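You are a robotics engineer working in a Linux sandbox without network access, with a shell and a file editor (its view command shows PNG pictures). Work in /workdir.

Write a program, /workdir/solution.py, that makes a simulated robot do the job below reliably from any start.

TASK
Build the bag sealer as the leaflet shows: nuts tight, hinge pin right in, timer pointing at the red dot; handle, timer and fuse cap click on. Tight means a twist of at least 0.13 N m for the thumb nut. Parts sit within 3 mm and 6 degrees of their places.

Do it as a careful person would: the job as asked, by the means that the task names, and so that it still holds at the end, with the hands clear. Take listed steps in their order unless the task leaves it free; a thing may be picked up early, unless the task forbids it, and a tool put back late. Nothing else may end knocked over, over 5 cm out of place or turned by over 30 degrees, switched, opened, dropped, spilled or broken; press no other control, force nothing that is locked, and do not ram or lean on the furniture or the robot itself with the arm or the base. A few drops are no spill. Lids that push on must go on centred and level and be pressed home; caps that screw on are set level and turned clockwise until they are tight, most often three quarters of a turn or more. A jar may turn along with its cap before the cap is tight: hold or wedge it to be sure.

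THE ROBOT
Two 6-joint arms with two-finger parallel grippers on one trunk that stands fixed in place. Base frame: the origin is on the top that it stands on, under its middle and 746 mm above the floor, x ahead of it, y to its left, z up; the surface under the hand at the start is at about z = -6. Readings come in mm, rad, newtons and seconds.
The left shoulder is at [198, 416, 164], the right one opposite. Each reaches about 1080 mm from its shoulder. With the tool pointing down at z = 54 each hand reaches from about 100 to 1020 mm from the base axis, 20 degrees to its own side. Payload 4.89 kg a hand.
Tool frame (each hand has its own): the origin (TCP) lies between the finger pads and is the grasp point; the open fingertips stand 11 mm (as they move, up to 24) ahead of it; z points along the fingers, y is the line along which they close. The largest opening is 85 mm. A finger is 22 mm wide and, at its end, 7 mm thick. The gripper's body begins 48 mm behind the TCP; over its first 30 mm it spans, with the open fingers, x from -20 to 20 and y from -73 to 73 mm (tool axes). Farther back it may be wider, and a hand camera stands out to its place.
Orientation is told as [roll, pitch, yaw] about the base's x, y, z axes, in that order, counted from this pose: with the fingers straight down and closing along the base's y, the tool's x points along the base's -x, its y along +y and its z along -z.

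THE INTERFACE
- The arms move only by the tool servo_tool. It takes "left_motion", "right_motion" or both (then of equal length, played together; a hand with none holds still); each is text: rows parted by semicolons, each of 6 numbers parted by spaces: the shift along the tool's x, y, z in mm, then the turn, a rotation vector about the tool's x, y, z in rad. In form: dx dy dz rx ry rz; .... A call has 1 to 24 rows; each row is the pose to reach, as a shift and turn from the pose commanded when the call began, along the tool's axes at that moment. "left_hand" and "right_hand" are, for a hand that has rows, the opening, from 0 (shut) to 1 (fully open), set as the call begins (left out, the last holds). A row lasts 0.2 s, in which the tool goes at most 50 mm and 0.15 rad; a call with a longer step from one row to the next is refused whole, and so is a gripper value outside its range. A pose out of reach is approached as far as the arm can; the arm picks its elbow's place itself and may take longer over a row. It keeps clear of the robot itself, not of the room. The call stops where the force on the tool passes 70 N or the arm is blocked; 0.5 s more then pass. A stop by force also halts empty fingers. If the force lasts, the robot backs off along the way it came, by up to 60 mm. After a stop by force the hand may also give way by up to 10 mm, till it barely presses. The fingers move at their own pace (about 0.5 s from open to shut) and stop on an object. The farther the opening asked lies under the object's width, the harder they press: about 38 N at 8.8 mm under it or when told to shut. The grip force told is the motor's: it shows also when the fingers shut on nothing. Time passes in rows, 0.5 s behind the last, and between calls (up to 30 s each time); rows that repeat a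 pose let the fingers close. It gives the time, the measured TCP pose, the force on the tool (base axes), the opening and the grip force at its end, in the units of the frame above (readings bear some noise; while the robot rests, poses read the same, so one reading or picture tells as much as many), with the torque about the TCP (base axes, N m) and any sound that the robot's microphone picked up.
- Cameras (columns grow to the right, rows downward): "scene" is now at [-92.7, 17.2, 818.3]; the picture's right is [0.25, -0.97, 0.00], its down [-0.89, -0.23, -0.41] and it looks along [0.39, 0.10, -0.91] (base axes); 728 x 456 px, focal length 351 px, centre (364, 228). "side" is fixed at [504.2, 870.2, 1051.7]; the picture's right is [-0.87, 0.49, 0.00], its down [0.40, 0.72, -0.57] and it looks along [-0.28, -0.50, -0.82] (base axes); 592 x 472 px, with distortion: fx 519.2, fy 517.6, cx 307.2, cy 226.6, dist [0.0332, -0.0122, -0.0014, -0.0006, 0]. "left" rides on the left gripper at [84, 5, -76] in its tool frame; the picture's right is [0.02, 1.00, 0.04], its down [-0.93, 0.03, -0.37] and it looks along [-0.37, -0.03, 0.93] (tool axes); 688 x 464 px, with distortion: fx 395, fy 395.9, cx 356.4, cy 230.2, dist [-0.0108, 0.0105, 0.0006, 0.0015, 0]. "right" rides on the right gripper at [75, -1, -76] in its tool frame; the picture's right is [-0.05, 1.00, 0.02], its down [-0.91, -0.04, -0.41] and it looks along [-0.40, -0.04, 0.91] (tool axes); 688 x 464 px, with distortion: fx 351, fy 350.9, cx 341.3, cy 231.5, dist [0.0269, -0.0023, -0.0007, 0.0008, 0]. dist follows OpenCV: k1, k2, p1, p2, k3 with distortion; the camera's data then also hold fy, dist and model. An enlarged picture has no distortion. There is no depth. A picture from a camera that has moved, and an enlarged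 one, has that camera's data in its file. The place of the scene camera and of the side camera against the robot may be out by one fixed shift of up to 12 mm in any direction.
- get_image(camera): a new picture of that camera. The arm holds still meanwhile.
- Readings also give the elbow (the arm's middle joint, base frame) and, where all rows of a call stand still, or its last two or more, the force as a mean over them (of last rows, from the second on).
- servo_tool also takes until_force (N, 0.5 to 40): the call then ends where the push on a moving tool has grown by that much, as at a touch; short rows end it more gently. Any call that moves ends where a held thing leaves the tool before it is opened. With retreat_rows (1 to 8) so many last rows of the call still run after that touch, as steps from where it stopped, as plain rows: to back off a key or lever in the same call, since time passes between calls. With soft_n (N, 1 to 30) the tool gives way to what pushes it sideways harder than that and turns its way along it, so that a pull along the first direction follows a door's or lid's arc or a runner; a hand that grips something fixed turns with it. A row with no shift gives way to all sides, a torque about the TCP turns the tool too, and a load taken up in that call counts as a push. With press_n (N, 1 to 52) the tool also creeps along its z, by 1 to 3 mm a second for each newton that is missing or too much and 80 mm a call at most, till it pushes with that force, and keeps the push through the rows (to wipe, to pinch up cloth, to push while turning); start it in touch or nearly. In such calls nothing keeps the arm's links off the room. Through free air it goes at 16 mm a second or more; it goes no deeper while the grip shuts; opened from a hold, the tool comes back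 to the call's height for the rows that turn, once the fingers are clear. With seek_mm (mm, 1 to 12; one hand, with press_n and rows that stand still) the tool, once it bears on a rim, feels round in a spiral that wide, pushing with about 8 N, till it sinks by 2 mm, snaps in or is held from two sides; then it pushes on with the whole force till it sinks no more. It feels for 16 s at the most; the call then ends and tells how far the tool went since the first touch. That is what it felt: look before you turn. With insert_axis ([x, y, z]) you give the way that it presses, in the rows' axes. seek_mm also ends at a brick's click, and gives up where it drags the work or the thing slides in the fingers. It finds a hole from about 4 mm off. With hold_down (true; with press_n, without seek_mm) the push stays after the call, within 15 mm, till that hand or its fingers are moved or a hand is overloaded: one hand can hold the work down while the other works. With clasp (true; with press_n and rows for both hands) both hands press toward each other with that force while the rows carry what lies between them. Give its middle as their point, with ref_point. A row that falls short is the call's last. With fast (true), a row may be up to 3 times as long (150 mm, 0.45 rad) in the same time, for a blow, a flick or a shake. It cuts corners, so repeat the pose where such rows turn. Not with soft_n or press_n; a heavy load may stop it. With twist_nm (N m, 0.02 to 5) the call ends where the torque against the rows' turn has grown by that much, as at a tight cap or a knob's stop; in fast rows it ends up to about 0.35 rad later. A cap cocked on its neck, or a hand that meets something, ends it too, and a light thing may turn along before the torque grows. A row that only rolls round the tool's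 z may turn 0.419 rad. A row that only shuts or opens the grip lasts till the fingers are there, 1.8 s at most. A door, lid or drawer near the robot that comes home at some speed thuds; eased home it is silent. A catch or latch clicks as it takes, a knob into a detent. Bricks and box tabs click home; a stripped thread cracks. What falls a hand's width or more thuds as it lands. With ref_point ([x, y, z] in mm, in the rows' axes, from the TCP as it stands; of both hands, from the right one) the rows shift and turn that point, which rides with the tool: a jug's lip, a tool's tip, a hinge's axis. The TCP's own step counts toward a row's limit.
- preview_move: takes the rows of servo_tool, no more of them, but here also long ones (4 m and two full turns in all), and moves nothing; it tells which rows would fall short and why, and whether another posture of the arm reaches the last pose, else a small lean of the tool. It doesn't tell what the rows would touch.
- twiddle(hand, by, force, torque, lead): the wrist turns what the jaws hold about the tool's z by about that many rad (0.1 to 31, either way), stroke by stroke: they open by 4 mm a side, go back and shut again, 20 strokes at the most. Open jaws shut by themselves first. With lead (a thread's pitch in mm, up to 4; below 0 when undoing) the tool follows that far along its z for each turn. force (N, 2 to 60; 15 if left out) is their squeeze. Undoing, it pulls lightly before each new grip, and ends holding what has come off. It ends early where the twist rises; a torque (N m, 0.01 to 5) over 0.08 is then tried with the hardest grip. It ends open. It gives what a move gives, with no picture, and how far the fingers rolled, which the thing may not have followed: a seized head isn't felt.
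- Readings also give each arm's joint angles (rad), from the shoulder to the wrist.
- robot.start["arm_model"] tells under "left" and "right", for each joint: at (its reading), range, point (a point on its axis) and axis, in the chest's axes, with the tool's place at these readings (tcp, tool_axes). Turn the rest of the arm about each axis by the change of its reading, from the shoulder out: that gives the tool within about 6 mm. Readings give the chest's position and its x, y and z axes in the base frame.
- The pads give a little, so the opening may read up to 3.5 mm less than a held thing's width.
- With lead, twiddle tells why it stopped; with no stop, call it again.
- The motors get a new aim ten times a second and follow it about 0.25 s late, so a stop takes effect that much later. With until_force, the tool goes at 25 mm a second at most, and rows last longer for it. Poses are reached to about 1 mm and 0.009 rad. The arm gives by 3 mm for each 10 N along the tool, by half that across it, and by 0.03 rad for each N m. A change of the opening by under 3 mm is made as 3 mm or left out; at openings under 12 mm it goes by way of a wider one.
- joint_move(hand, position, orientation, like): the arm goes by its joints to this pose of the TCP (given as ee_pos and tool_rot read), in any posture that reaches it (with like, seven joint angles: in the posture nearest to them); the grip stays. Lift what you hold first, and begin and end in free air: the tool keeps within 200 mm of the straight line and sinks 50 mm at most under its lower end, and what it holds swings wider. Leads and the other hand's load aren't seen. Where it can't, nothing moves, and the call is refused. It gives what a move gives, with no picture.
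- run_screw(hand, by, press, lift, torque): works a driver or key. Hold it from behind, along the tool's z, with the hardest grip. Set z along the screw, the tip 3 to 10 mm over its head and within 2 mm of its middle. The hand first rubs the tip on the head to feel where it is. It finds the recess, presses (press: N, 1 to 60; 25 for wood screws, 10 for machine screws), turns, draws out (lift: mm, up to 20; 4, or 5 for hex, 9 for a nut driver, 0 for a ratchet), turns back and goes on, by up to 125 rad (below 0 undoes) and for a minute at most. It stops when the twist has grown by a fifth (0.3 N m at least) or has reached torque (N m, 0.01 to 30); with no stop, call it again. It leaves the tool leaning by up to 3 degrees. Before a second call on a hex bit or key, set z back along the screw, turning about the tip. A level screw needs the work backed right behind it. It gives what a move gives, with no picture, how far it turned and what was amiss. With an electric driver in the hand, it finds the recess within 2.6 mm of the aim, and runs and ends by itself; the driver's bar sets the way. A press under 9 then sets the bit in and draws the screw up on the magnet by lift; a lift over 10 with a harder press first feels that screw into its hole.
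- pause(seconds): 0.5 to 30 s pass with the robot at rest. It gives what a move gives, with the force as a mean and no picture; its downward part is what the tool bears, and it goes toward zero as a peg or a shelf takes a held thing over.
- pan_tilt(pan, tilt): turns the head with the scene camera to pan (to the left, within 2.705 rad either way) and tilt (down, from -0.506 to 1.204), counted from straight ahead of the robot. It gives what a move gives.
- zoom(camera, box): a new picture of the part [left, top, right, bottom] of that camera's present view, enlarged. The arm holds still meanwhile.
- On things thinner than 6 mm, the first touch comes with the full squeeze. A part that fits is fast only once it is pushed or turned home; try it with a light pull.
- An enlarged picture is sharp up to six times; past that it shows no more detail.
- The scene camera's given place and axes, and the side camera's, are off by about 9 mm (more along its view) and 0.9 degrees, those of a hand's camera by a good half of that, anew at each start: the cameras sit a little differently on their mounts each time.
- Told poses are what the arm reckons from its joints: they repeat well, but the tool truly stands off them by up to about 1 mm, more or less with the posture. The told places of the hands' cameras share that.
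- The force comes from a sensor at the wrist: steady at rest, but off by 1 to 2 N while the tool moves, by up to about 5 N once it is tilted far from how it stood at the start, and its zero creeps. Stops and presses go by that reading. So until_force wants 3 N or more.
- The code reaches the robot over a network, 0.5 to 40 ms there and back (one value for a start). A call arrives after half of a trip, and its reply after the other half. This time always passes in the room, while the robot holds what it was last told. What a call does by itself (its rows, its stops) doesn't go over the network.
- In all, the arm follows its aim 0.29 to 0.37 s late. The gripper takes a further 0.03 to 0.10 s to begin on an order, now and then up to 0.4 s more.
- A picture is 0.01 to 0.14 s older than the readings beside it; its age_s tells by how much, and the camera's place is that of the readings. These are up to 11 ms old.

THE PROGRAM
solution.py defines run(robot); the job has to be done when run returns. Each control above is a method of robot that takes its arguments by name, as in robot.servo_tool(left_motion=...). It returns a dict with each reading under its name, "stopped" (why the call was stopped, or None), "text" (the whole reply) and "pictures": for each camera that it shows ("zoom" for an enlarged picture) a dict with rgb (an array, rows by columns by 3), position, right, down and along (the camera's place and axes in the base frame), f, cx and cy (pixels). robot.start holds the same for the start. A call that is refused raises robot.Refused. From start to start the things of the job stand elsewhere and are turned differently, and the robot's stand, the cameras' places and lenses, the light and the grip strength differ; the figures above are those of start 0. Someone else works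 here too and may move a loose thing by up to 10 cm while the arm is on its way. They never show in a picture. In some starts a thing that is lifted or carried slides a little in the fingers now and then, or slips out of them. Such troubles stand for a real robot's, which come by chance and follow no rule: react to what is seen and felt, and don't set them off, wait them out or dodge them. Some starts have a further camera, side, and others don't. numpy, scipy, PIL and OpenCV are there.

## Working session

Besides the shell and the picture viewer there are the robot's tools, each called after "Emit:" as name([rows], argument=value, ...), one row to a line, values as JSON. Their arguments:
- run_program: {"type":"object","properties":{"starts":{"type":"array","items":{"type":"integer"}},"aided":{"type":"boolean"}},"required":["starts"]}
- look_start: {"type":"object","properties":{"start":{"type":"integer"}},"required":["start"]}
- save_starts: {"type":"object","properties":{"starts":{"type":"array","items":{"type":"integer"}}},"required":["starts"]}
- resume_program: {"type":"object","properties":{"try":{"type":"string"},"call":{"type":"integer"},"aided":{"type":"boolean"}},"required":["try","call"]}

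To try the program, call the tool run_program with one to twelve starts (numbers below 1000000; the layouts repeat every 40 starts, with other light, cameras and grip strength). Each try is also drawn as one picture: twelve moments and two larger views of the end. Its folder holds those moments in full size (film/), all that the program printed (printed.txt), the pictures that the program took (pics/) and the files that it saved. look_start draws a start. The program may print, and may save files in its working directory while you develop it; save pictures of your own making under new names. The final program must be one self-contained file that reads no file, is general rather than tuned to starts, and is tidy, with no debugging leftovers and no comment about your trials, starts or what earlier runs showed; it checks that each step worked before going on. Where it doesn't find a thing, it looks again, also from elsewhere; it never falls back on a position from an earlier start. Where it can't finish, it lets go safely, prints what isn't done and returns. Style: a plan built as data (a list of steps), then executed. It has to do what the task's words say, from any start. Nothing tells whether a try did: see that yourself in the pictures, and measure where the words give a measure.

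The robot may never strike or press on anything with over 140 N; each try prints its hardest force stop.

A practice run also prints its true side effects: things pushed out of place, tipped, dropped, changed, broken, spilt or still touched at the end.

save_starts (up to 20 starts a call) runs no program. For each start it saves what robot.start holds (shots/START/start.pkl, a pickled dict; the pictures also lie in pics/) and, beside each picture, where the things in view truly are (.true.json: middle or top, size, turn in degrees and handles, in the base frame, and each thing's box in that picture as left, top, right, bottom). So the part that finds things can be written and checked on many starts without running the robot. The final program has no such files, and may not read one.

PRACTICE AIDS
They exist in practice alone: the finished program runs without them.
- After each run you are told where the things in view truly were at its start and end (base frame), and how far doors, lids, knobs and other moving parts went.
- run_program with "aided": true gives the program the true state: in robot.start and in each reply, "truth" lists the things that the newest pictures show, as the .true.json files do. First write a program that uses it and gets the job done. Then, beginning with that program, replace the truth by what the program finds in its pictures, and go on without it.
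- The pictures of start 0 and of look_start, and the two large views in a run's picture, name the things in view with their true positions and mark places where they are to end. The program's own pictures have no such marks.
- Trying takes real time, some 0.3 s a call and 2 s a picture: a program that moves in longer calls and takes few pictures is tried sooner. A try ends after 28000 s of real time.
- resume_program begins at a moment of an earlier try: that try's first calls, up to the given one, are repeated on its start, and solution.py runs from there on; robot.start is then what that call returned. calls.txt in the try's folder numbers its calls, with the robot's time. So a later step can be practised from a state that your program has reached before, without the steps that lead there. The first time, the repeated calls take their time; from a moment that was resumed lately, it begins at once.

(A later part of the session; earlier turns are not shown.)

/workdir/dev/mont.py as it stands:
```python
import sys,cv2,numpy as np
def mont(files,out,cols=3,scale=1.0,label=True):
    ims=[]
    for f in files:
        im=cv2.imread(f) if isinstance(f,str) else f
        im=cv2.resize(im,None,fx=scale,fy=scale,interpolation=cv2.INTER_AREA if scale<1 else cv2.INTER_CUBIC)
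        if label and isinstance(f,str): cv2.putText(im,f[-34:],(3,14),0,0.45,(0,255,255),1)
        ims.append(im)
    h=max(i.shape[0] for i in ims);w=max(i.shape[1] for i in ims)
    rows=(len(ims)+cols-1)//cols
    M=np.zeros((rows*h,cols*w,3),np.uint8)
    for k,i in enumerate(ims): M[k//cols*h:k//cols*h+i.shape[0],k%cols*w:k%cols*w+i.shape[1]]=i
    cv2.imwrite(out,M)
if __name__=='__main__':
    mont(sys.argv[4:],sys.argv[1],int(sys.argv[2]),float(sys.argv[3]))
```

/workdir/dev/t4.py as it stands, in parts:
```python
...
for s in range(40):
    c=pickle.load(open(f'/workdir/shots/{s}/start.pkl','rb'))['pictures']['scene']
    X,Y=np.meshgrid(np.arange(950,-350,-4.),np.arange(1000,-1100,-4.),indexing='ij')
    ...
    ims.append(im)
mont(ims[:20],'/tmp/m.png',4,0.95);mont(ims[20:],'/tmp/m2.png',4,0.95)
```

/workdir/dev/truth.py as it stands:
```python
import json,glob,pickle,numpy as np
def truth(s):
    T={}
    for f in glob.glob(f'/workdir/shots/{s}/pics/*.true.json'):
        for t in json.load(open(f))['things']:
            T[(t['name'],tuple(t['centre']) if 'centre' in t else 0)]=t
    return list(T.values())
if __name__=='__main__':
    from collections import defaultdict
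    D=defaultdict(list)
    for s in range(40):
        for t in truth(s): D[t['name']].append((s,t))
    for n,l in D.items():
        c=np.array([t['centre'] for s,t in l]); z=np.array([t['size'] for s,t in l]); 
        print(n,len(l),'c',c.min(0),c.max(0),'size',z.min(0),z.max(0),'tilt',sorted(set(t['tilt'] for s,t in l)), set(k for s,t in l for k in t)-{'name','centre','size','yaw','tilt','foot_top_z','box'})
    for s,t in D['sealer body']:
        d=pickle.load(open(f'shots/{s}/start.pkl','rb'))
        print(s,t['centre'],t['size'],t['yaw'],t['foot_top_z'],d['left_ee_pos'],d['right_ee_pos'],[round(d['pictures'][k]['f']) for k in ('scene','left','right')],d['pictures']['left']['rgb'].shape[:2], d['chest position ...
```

View /tmp/m2.png

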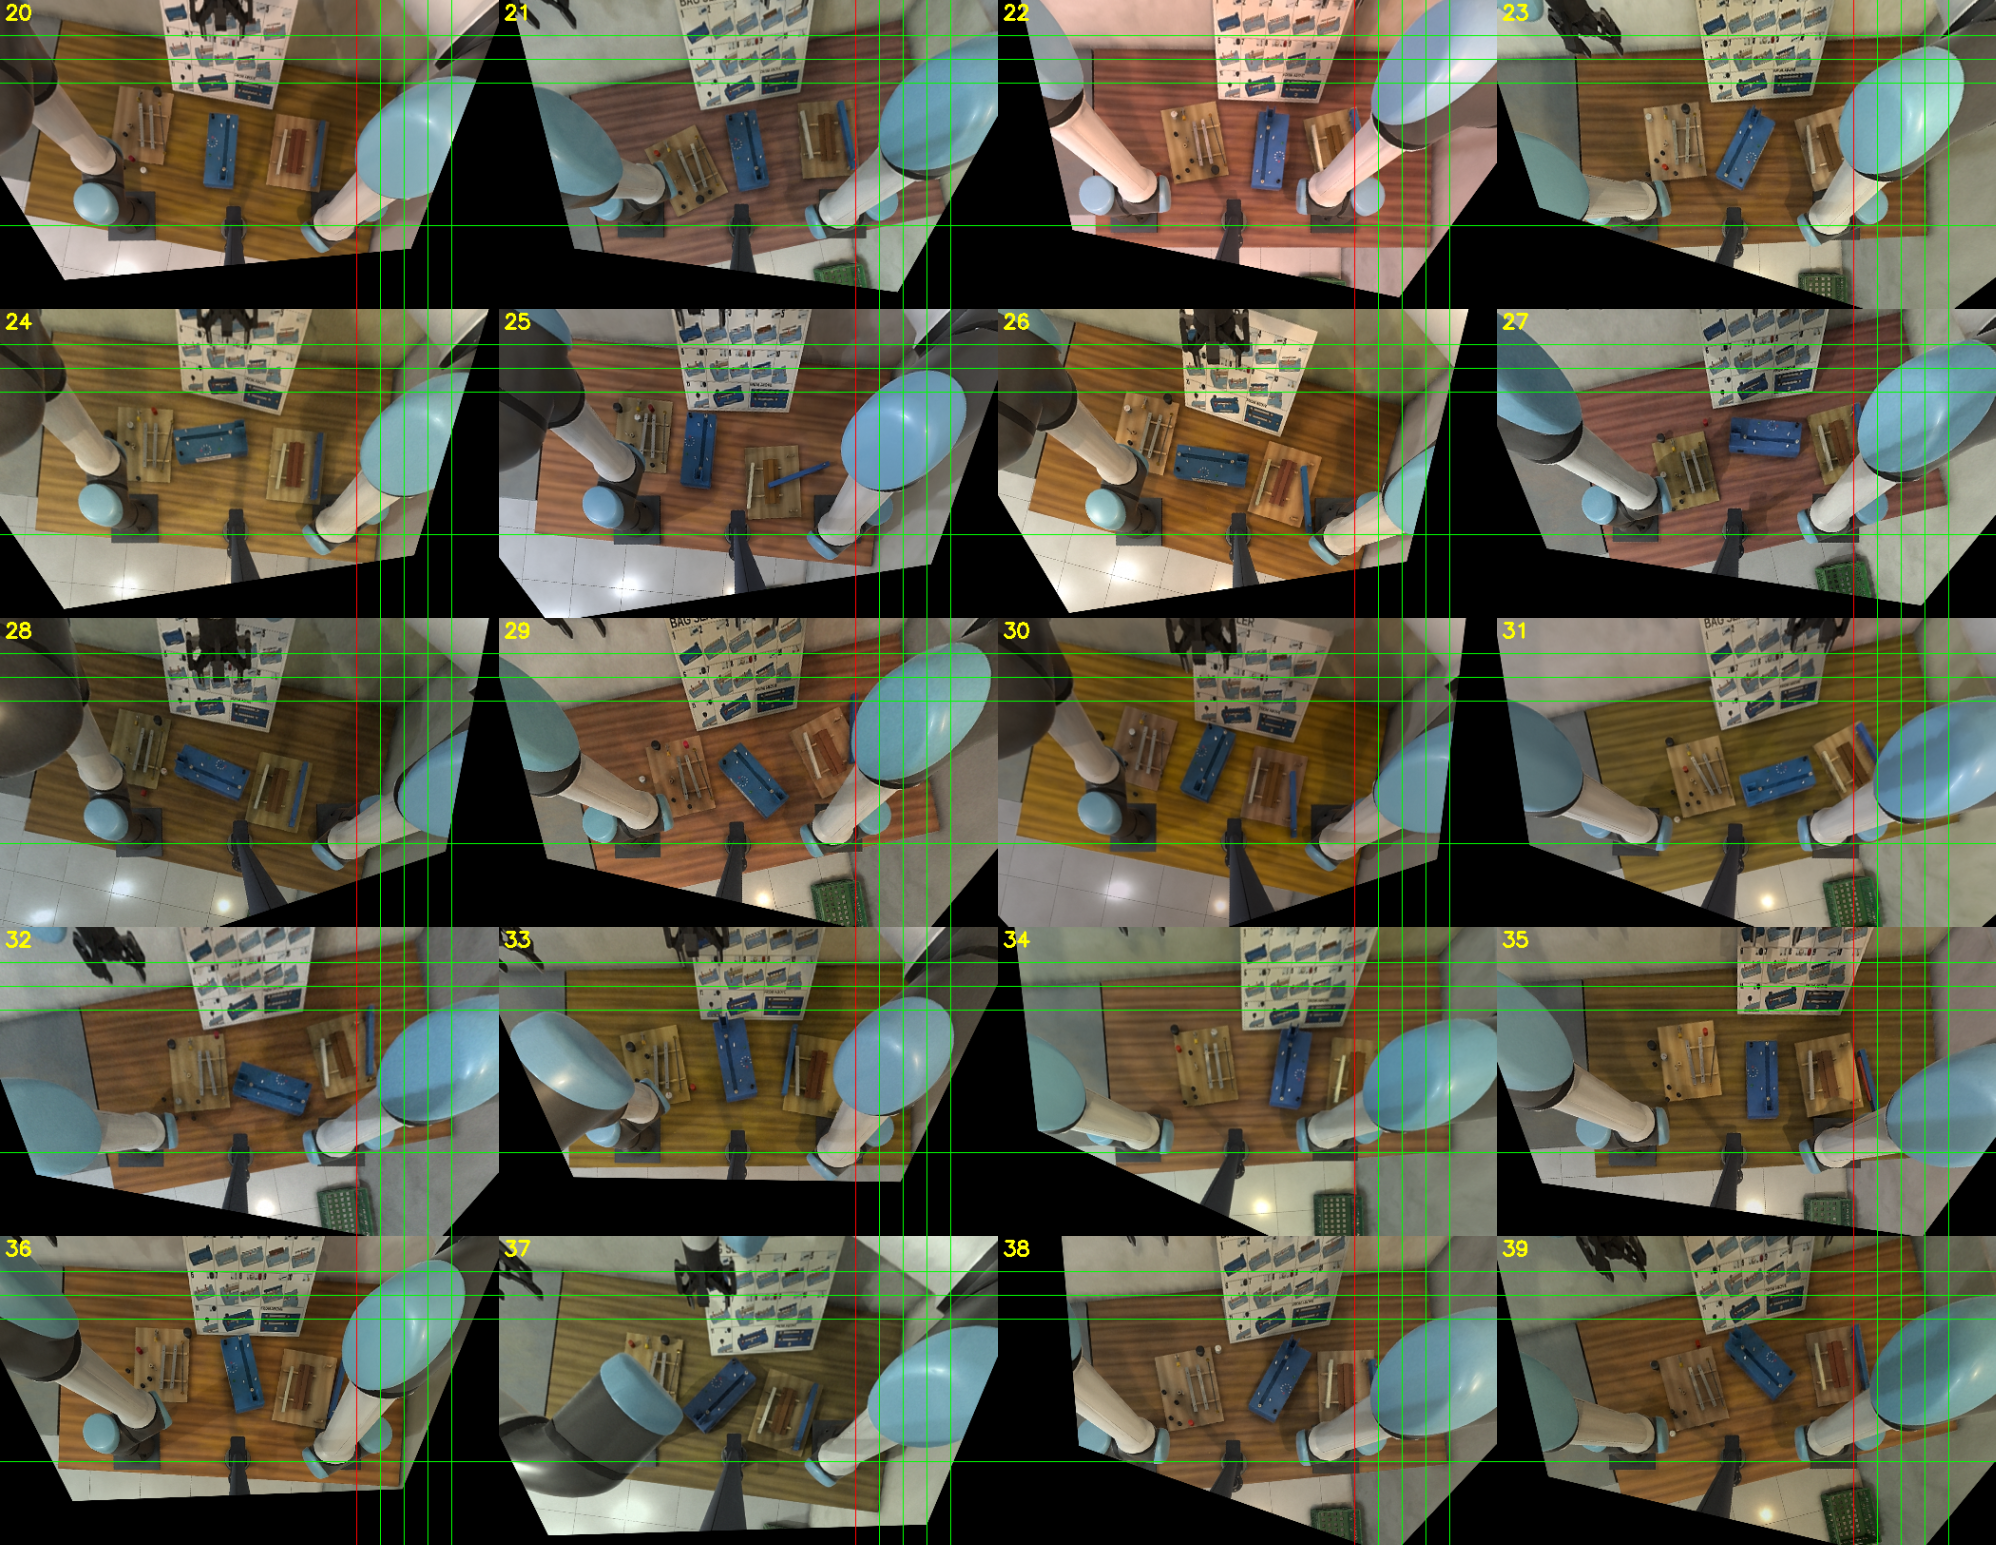

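```bash
cd /workdir/dev; cat > t5.py <<'E'
from truth import *
import cv2
from mont import mont
ims=[]
for s in list(range(41))+[46,48,86,1046,5002]:
    L=[t for t in truth(s) if t['name']=='leaflet']
    if not L: continue
    print(s,L[0])
    c=pickle.load(open(f'/workdir/shots/{s}/start.pkl','rb'))['pictures']['scene']
    a=np.radians(L[0]['yaw']+90);o=L[0]['centre']
    U,V=np.meshgrid(np.arange(300,-800,-2.),np.arange(900,-900,-2.),indexing='ij')
    X=o[0]+np.cos(a)*U-np.sin(a)*V;Y=o[1]+np.sin(a)*U+np.cos(a)*V
    P=np.stack([X,Y,0*X-4],-1)-c['position']
    z=P@c['along'];u=c['cx']+c['f']*(P@c['right'])/z;v=c['cy']+c['f']*(P@c['down'])/z
    im=cv2.remap(c['rgb'][...,::-1].copy(),u.astype('f'),v.astype('f'),1)
    for y in (-700,-210,0,210,700): cv2.line(im,((900-y)//2,0),((900-y)//2,900),(0,255,0))
    for x in (100,-96,-700): cv2.line(im,(0,(300-x)//2),(900,(300-x)//2),(0,255,0))
    cv2.putText(im,str(s),(5,20),0,0.7,(0,255,255),2)
    ims.append(im)
mont(ims[:6],'/tmp/m.png',2,1)
E
python3 t5.py
```

```text
4 {'name': 'leaflet', 'centre': [588.0, -55.0, 127.0], 'size': [420.0, 193.0, 265.0], 'yaw': -82.0, 'tilt': 0, 'foot_top_z': [-5.0, 260.0]}
10 {'name': 'leaflet', 'centre': [572.0, 64.0, 128.0], 'size': [420.0, 193.0, 265.0], 'yaw': -78.0, 'tilt': 0, 'foot_top_z': [-5.0, 261.0], 'box': [-5, 134, 210, 467]}
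13 {'name': 'leaflet', 'centre': [634.0, -28.0, 126.0], 'size': [420.0, 193.0, 265.0], 'yaw': -89.0, 'tilt': 0, 'foot_top_z': [-7.0, 258.0]}
18 {'name': 'leaflet', 'centre': [643.0, -4.0, 132.0], 'size': [420.0, 193.0, 265.0], 'yaw': -82.0, 'tilt': 0, 'foot_top_z': [0.0, 265.0], 'box': [-14, 177, 289, 482]}
21 {'name': 'leaflet', 'centre': [622.0, -18.0, 126.0], 'size': [420.0, 193.0, 265.0], 'yaw': -80.0, 'tilt': 0, 'foot_top_z': [-7.0, 258.0], 'box': [-11, 155, 181, 466]}
29 {'name': 'leaflet', 'centre': [607.0, -33.0, 133.0], 'size': [420.0, 193.0, 265.0], 'yaw': -79.0, 'tilt': 0, 'foot_top_z': [0.0, 265.0], 'box': [-16, -31, 151, 237]}
```

View /tmp/m.png

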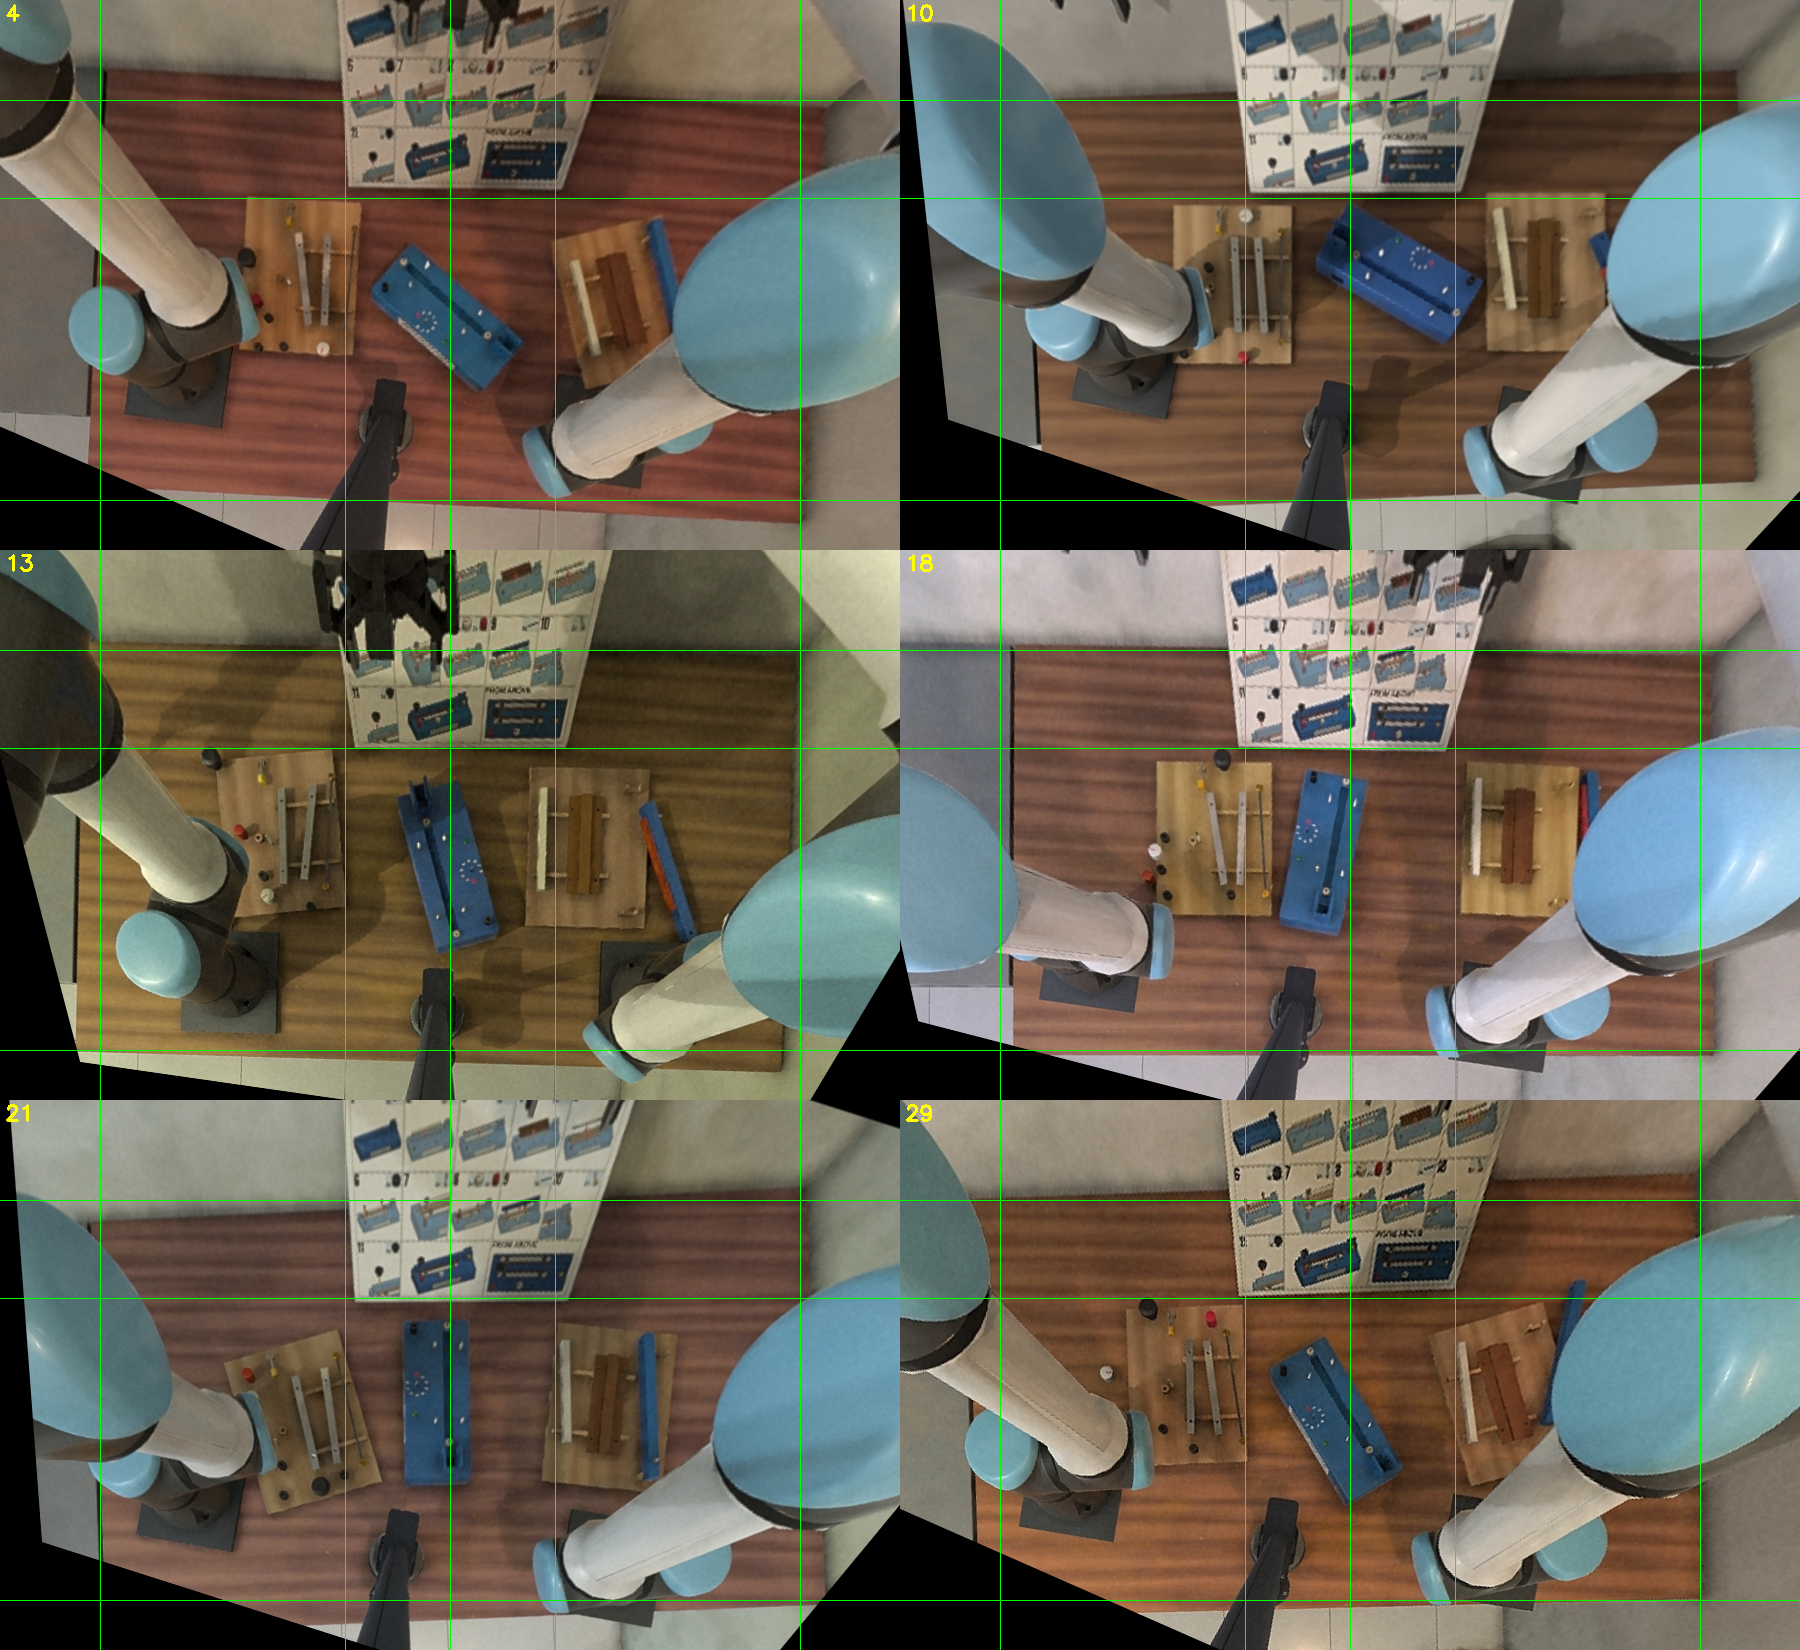

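```bash
cd /workdir/dev; cat ../runs/004_start8/pics/005_zoom.json; echo; ls ../runs/004_start8/pics | head -30 | tr '\n' ' '; cat > t6.py <<'E'
import json,numpy as np,cv2
from scipy.optimize import least_squares
from scipy.spatial.transform import Rotation as Rot
P='/workdir/runs/004_start8/pics/'
def cam(n): return json.load(open(P+f'{n:03d}_zoom.json'))
cell={5:(0,0),6:(654,0),7:(1308,0),10:(0,436),11:(654,436),12:(1308,436),16:(0,872),17:(654,872),18:(1308,872)}
pts={'dot':{5:(65,41.5),6:(1212,43),10:(84.5,533),11:(1236,539),16:(556,908),17:(1180,1230)},
'shaft':{6:(1119,40),11:(1127,590),17:(1189,1210),16:(566,886)},
'lamp':{6:(849,22),11:(823,542),17:(1229,994)},
's1':{5:(328,208),10:(324,703),16:(376,1131)},
's2':{6:(768,212),7:(1910,217),11:(771,707),12:(1914,714),17:(1020,976)},
's3':{10:(264,814),16:(127,1127)},
's4':{11:(811,818),17:(742,976)},
'p1':{5:(517,328),10:(477,743),16:(264,1211)},
'p2':{7:(1722,338),12:(1757,752),18:(1558,1197)},
'fh':{5:(506,10),10:(583,593),16:(563,1224)},
'd1':{5:(43,95),6:(1189,97),10:(54,570),11:(1204,577),16:(497,891),17:(1132,1216)},
'd5':{6:(1026,44),11:(1023,540),17:(1190,1111)},
'd3':{6:(1088,130),11:(1093,597),17:(1103,1153)},
'c1':{5:(448,279),10:(436,677),16:(305,1143)},
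'c2':{5:(446,358),10:(416,716),16:(225,1142)},
'c3':{7:(1781,288),12:(1794,686)},
'c4':{7:(1783,369),12:(1812,726)},
'hole':{7:(1485,266),12:(1524,787),18:(1620,1062)},
'b1':{7:(1331,276),12:(1404,859),18:(1605,991)},
'b2':{7:(1545,278),12:(1600,863),18:(1606,1209)},
'b3':{7:(1652,252),12:(1662,668)},
'b4':{7:(1479,250),12:(1479,666),18:(1622,891)},
'b5':{7:(1331,291),18:(1587,992)},
'b6':{7:(1353,304),18:(1572,975)},
}
names=list(pts)
def res(x):
    r=[]
    for i,n in enumerate(names):
        X=x[6+3*i:9+3*i]
        for k,uv in pts[n].items():
            c=cam(k);R=np.c_[c['right'],c['down'],c['along']]
            v=Rot.from_rotvec(x[3:6]).as_matrix().T@(R.T@(X-c['position'])-x[:3])
            uv=(np.array(uv)-cell[k])/0.95
            r+=[c['cx']+c['f']*v[0]/v[2]-uv[0],c['cy']+c['f']*v[1]/v[2]-uv[1]]
    return np.r_[r,x[:3]/10]
x=np.r_[np.zeros(6),np.tile([353,-52,50.],len(names))]
o=least_squares(res,x,loss='soft_l1');x=o.x;print(x[:6],np.median(abs(o.fun)),abs(o.fun).max())
X=x[6:].reshape(-1,3);d=X[names.index('p2')]-X[names.index('p1')];a=np.arctan2(d[1],d[0]);print(np.degrees(a))
R=Rot.from_rotvec([0,0,a]).as_matrix()
for n,p in zip(names,X): print(n,np.round(R.T@(p-[353,-52,-1])/0.99,1))
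E
python3 t6.py
```

```text
{"position": [370.5, -35.9, 308.9], "right": [0.978, -0.2003, -0.0586], "down": [-0.1959, -0.9779, 0.0729], "along": [-0.0719, -0.0598, -0.9956], "f": 1274.6, "cx": -169.8, "cy": 218.9, "age_s": 0.02}
000_left.json 000_left.png 000_right.json 000_right.png 000_scene.json 000_scene.png 000_side.json 000_side.png 004_left.json 004_left.png 005_zoom.json 005_zoom.png 006_zoom.json 006_zoom.png 007_zoom.json 007_zoom.png 009_left.json 009_left.png 010_zoom.json 010_zoom.png 011_zoom.json 011_zoom.png 012_zoom.json 012_zoom.png 015_left.json 015_left.png 016_zoom.json 016_zoom.png 017_zoom.json 017_zoom.png [-4.12025785 -4.41590849 -8.29000066 -7.66786383  3.5227609   9.32375841] 0.3149669333969314 12.669273854684775
168.25963243268686
dot [-44.1 -39.4  58.3]
shaft [-23.9 -39.5  70. ]
lamp [ 31.4 -44.2  63. ]
s1 [-94.5  -5.2  74.5]
s2 [46.5 -5.3 74.9]
s3 [-93.8  44.9  74.8]
s4 [46.5 44.9 74.9]
p1 [-134.7   19.9   69.2]
p2 [86.7 19.9 69.9]
fh [-127.5  -44.2   75.2]
d1 [-39.3 -28.2  58.5]
d5 [ -5.  -39.4  58.6]
d3 [-18.3 -21.4  58.5]
c1 [-125.7   11.3   57.8]
c2 [-126.5   28.7   57.3]
c3 [78.3 11.3 58.2]
c4 [78.6 28.7 57.9]
hole [125.7   3.1  87.8]
b1 [145.    3.3 103.6]
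b2 [105.6   3.7 103.7]
b3 [105.3   3.6  58.8]
b4 [144.6   3.3  58.7]
b5 [145.    6.  103.9]
b6 [145.3   9.   97.9]
```

```bash
cd /workdir; python3 dev/mont.py /tmp/m.png 2 1.35 runs/004_start8/pics/0{19_side,20_scene,69_scene,04_left}.png; grep -A3 "^\[{" runs/004_start8/printed.txt | cut -c1-600 | head -3
```

```text
[{'name': 'sealer body', 'centre': [353.0, -52.0, 50.0], 'size': [297.0, 123.0, 102.0], 'yaw': 168.0, 'tilt': 0, 'foot_top_z': [-1.0, 101.0]}, {'name': 'insulating bar', 'centre': [278.0, -251.0, 22.0], 'size': [198.0, 14.0, 12.0], 'yaw': 18.0, 'tilt': 0, 'foot_top_z': [16.0, 28.0]}, {'name': 'heating strip', 'centre': [372.0, 217.0, 19.0], 'size': [232.0, 14.0, 5.0], 'yaw': 5.0, 'tilt': 0, 'foot_top_z': [16.0, 21.0]}, {'name': 'non-stick cover', 'centre': [302.0, -326.0, 19.0], 'size': [194.0, 65.0, 8.0], 'yaw': 18.0, 'tilt': 0, 'foot_top_z': [14.0, 23.0]}, {'name': 'clamp strip', 'centre': [
servo_tool {} -> None [] 1.68 2.3
servo_tool {} -> None [] 2.72 6.5
```

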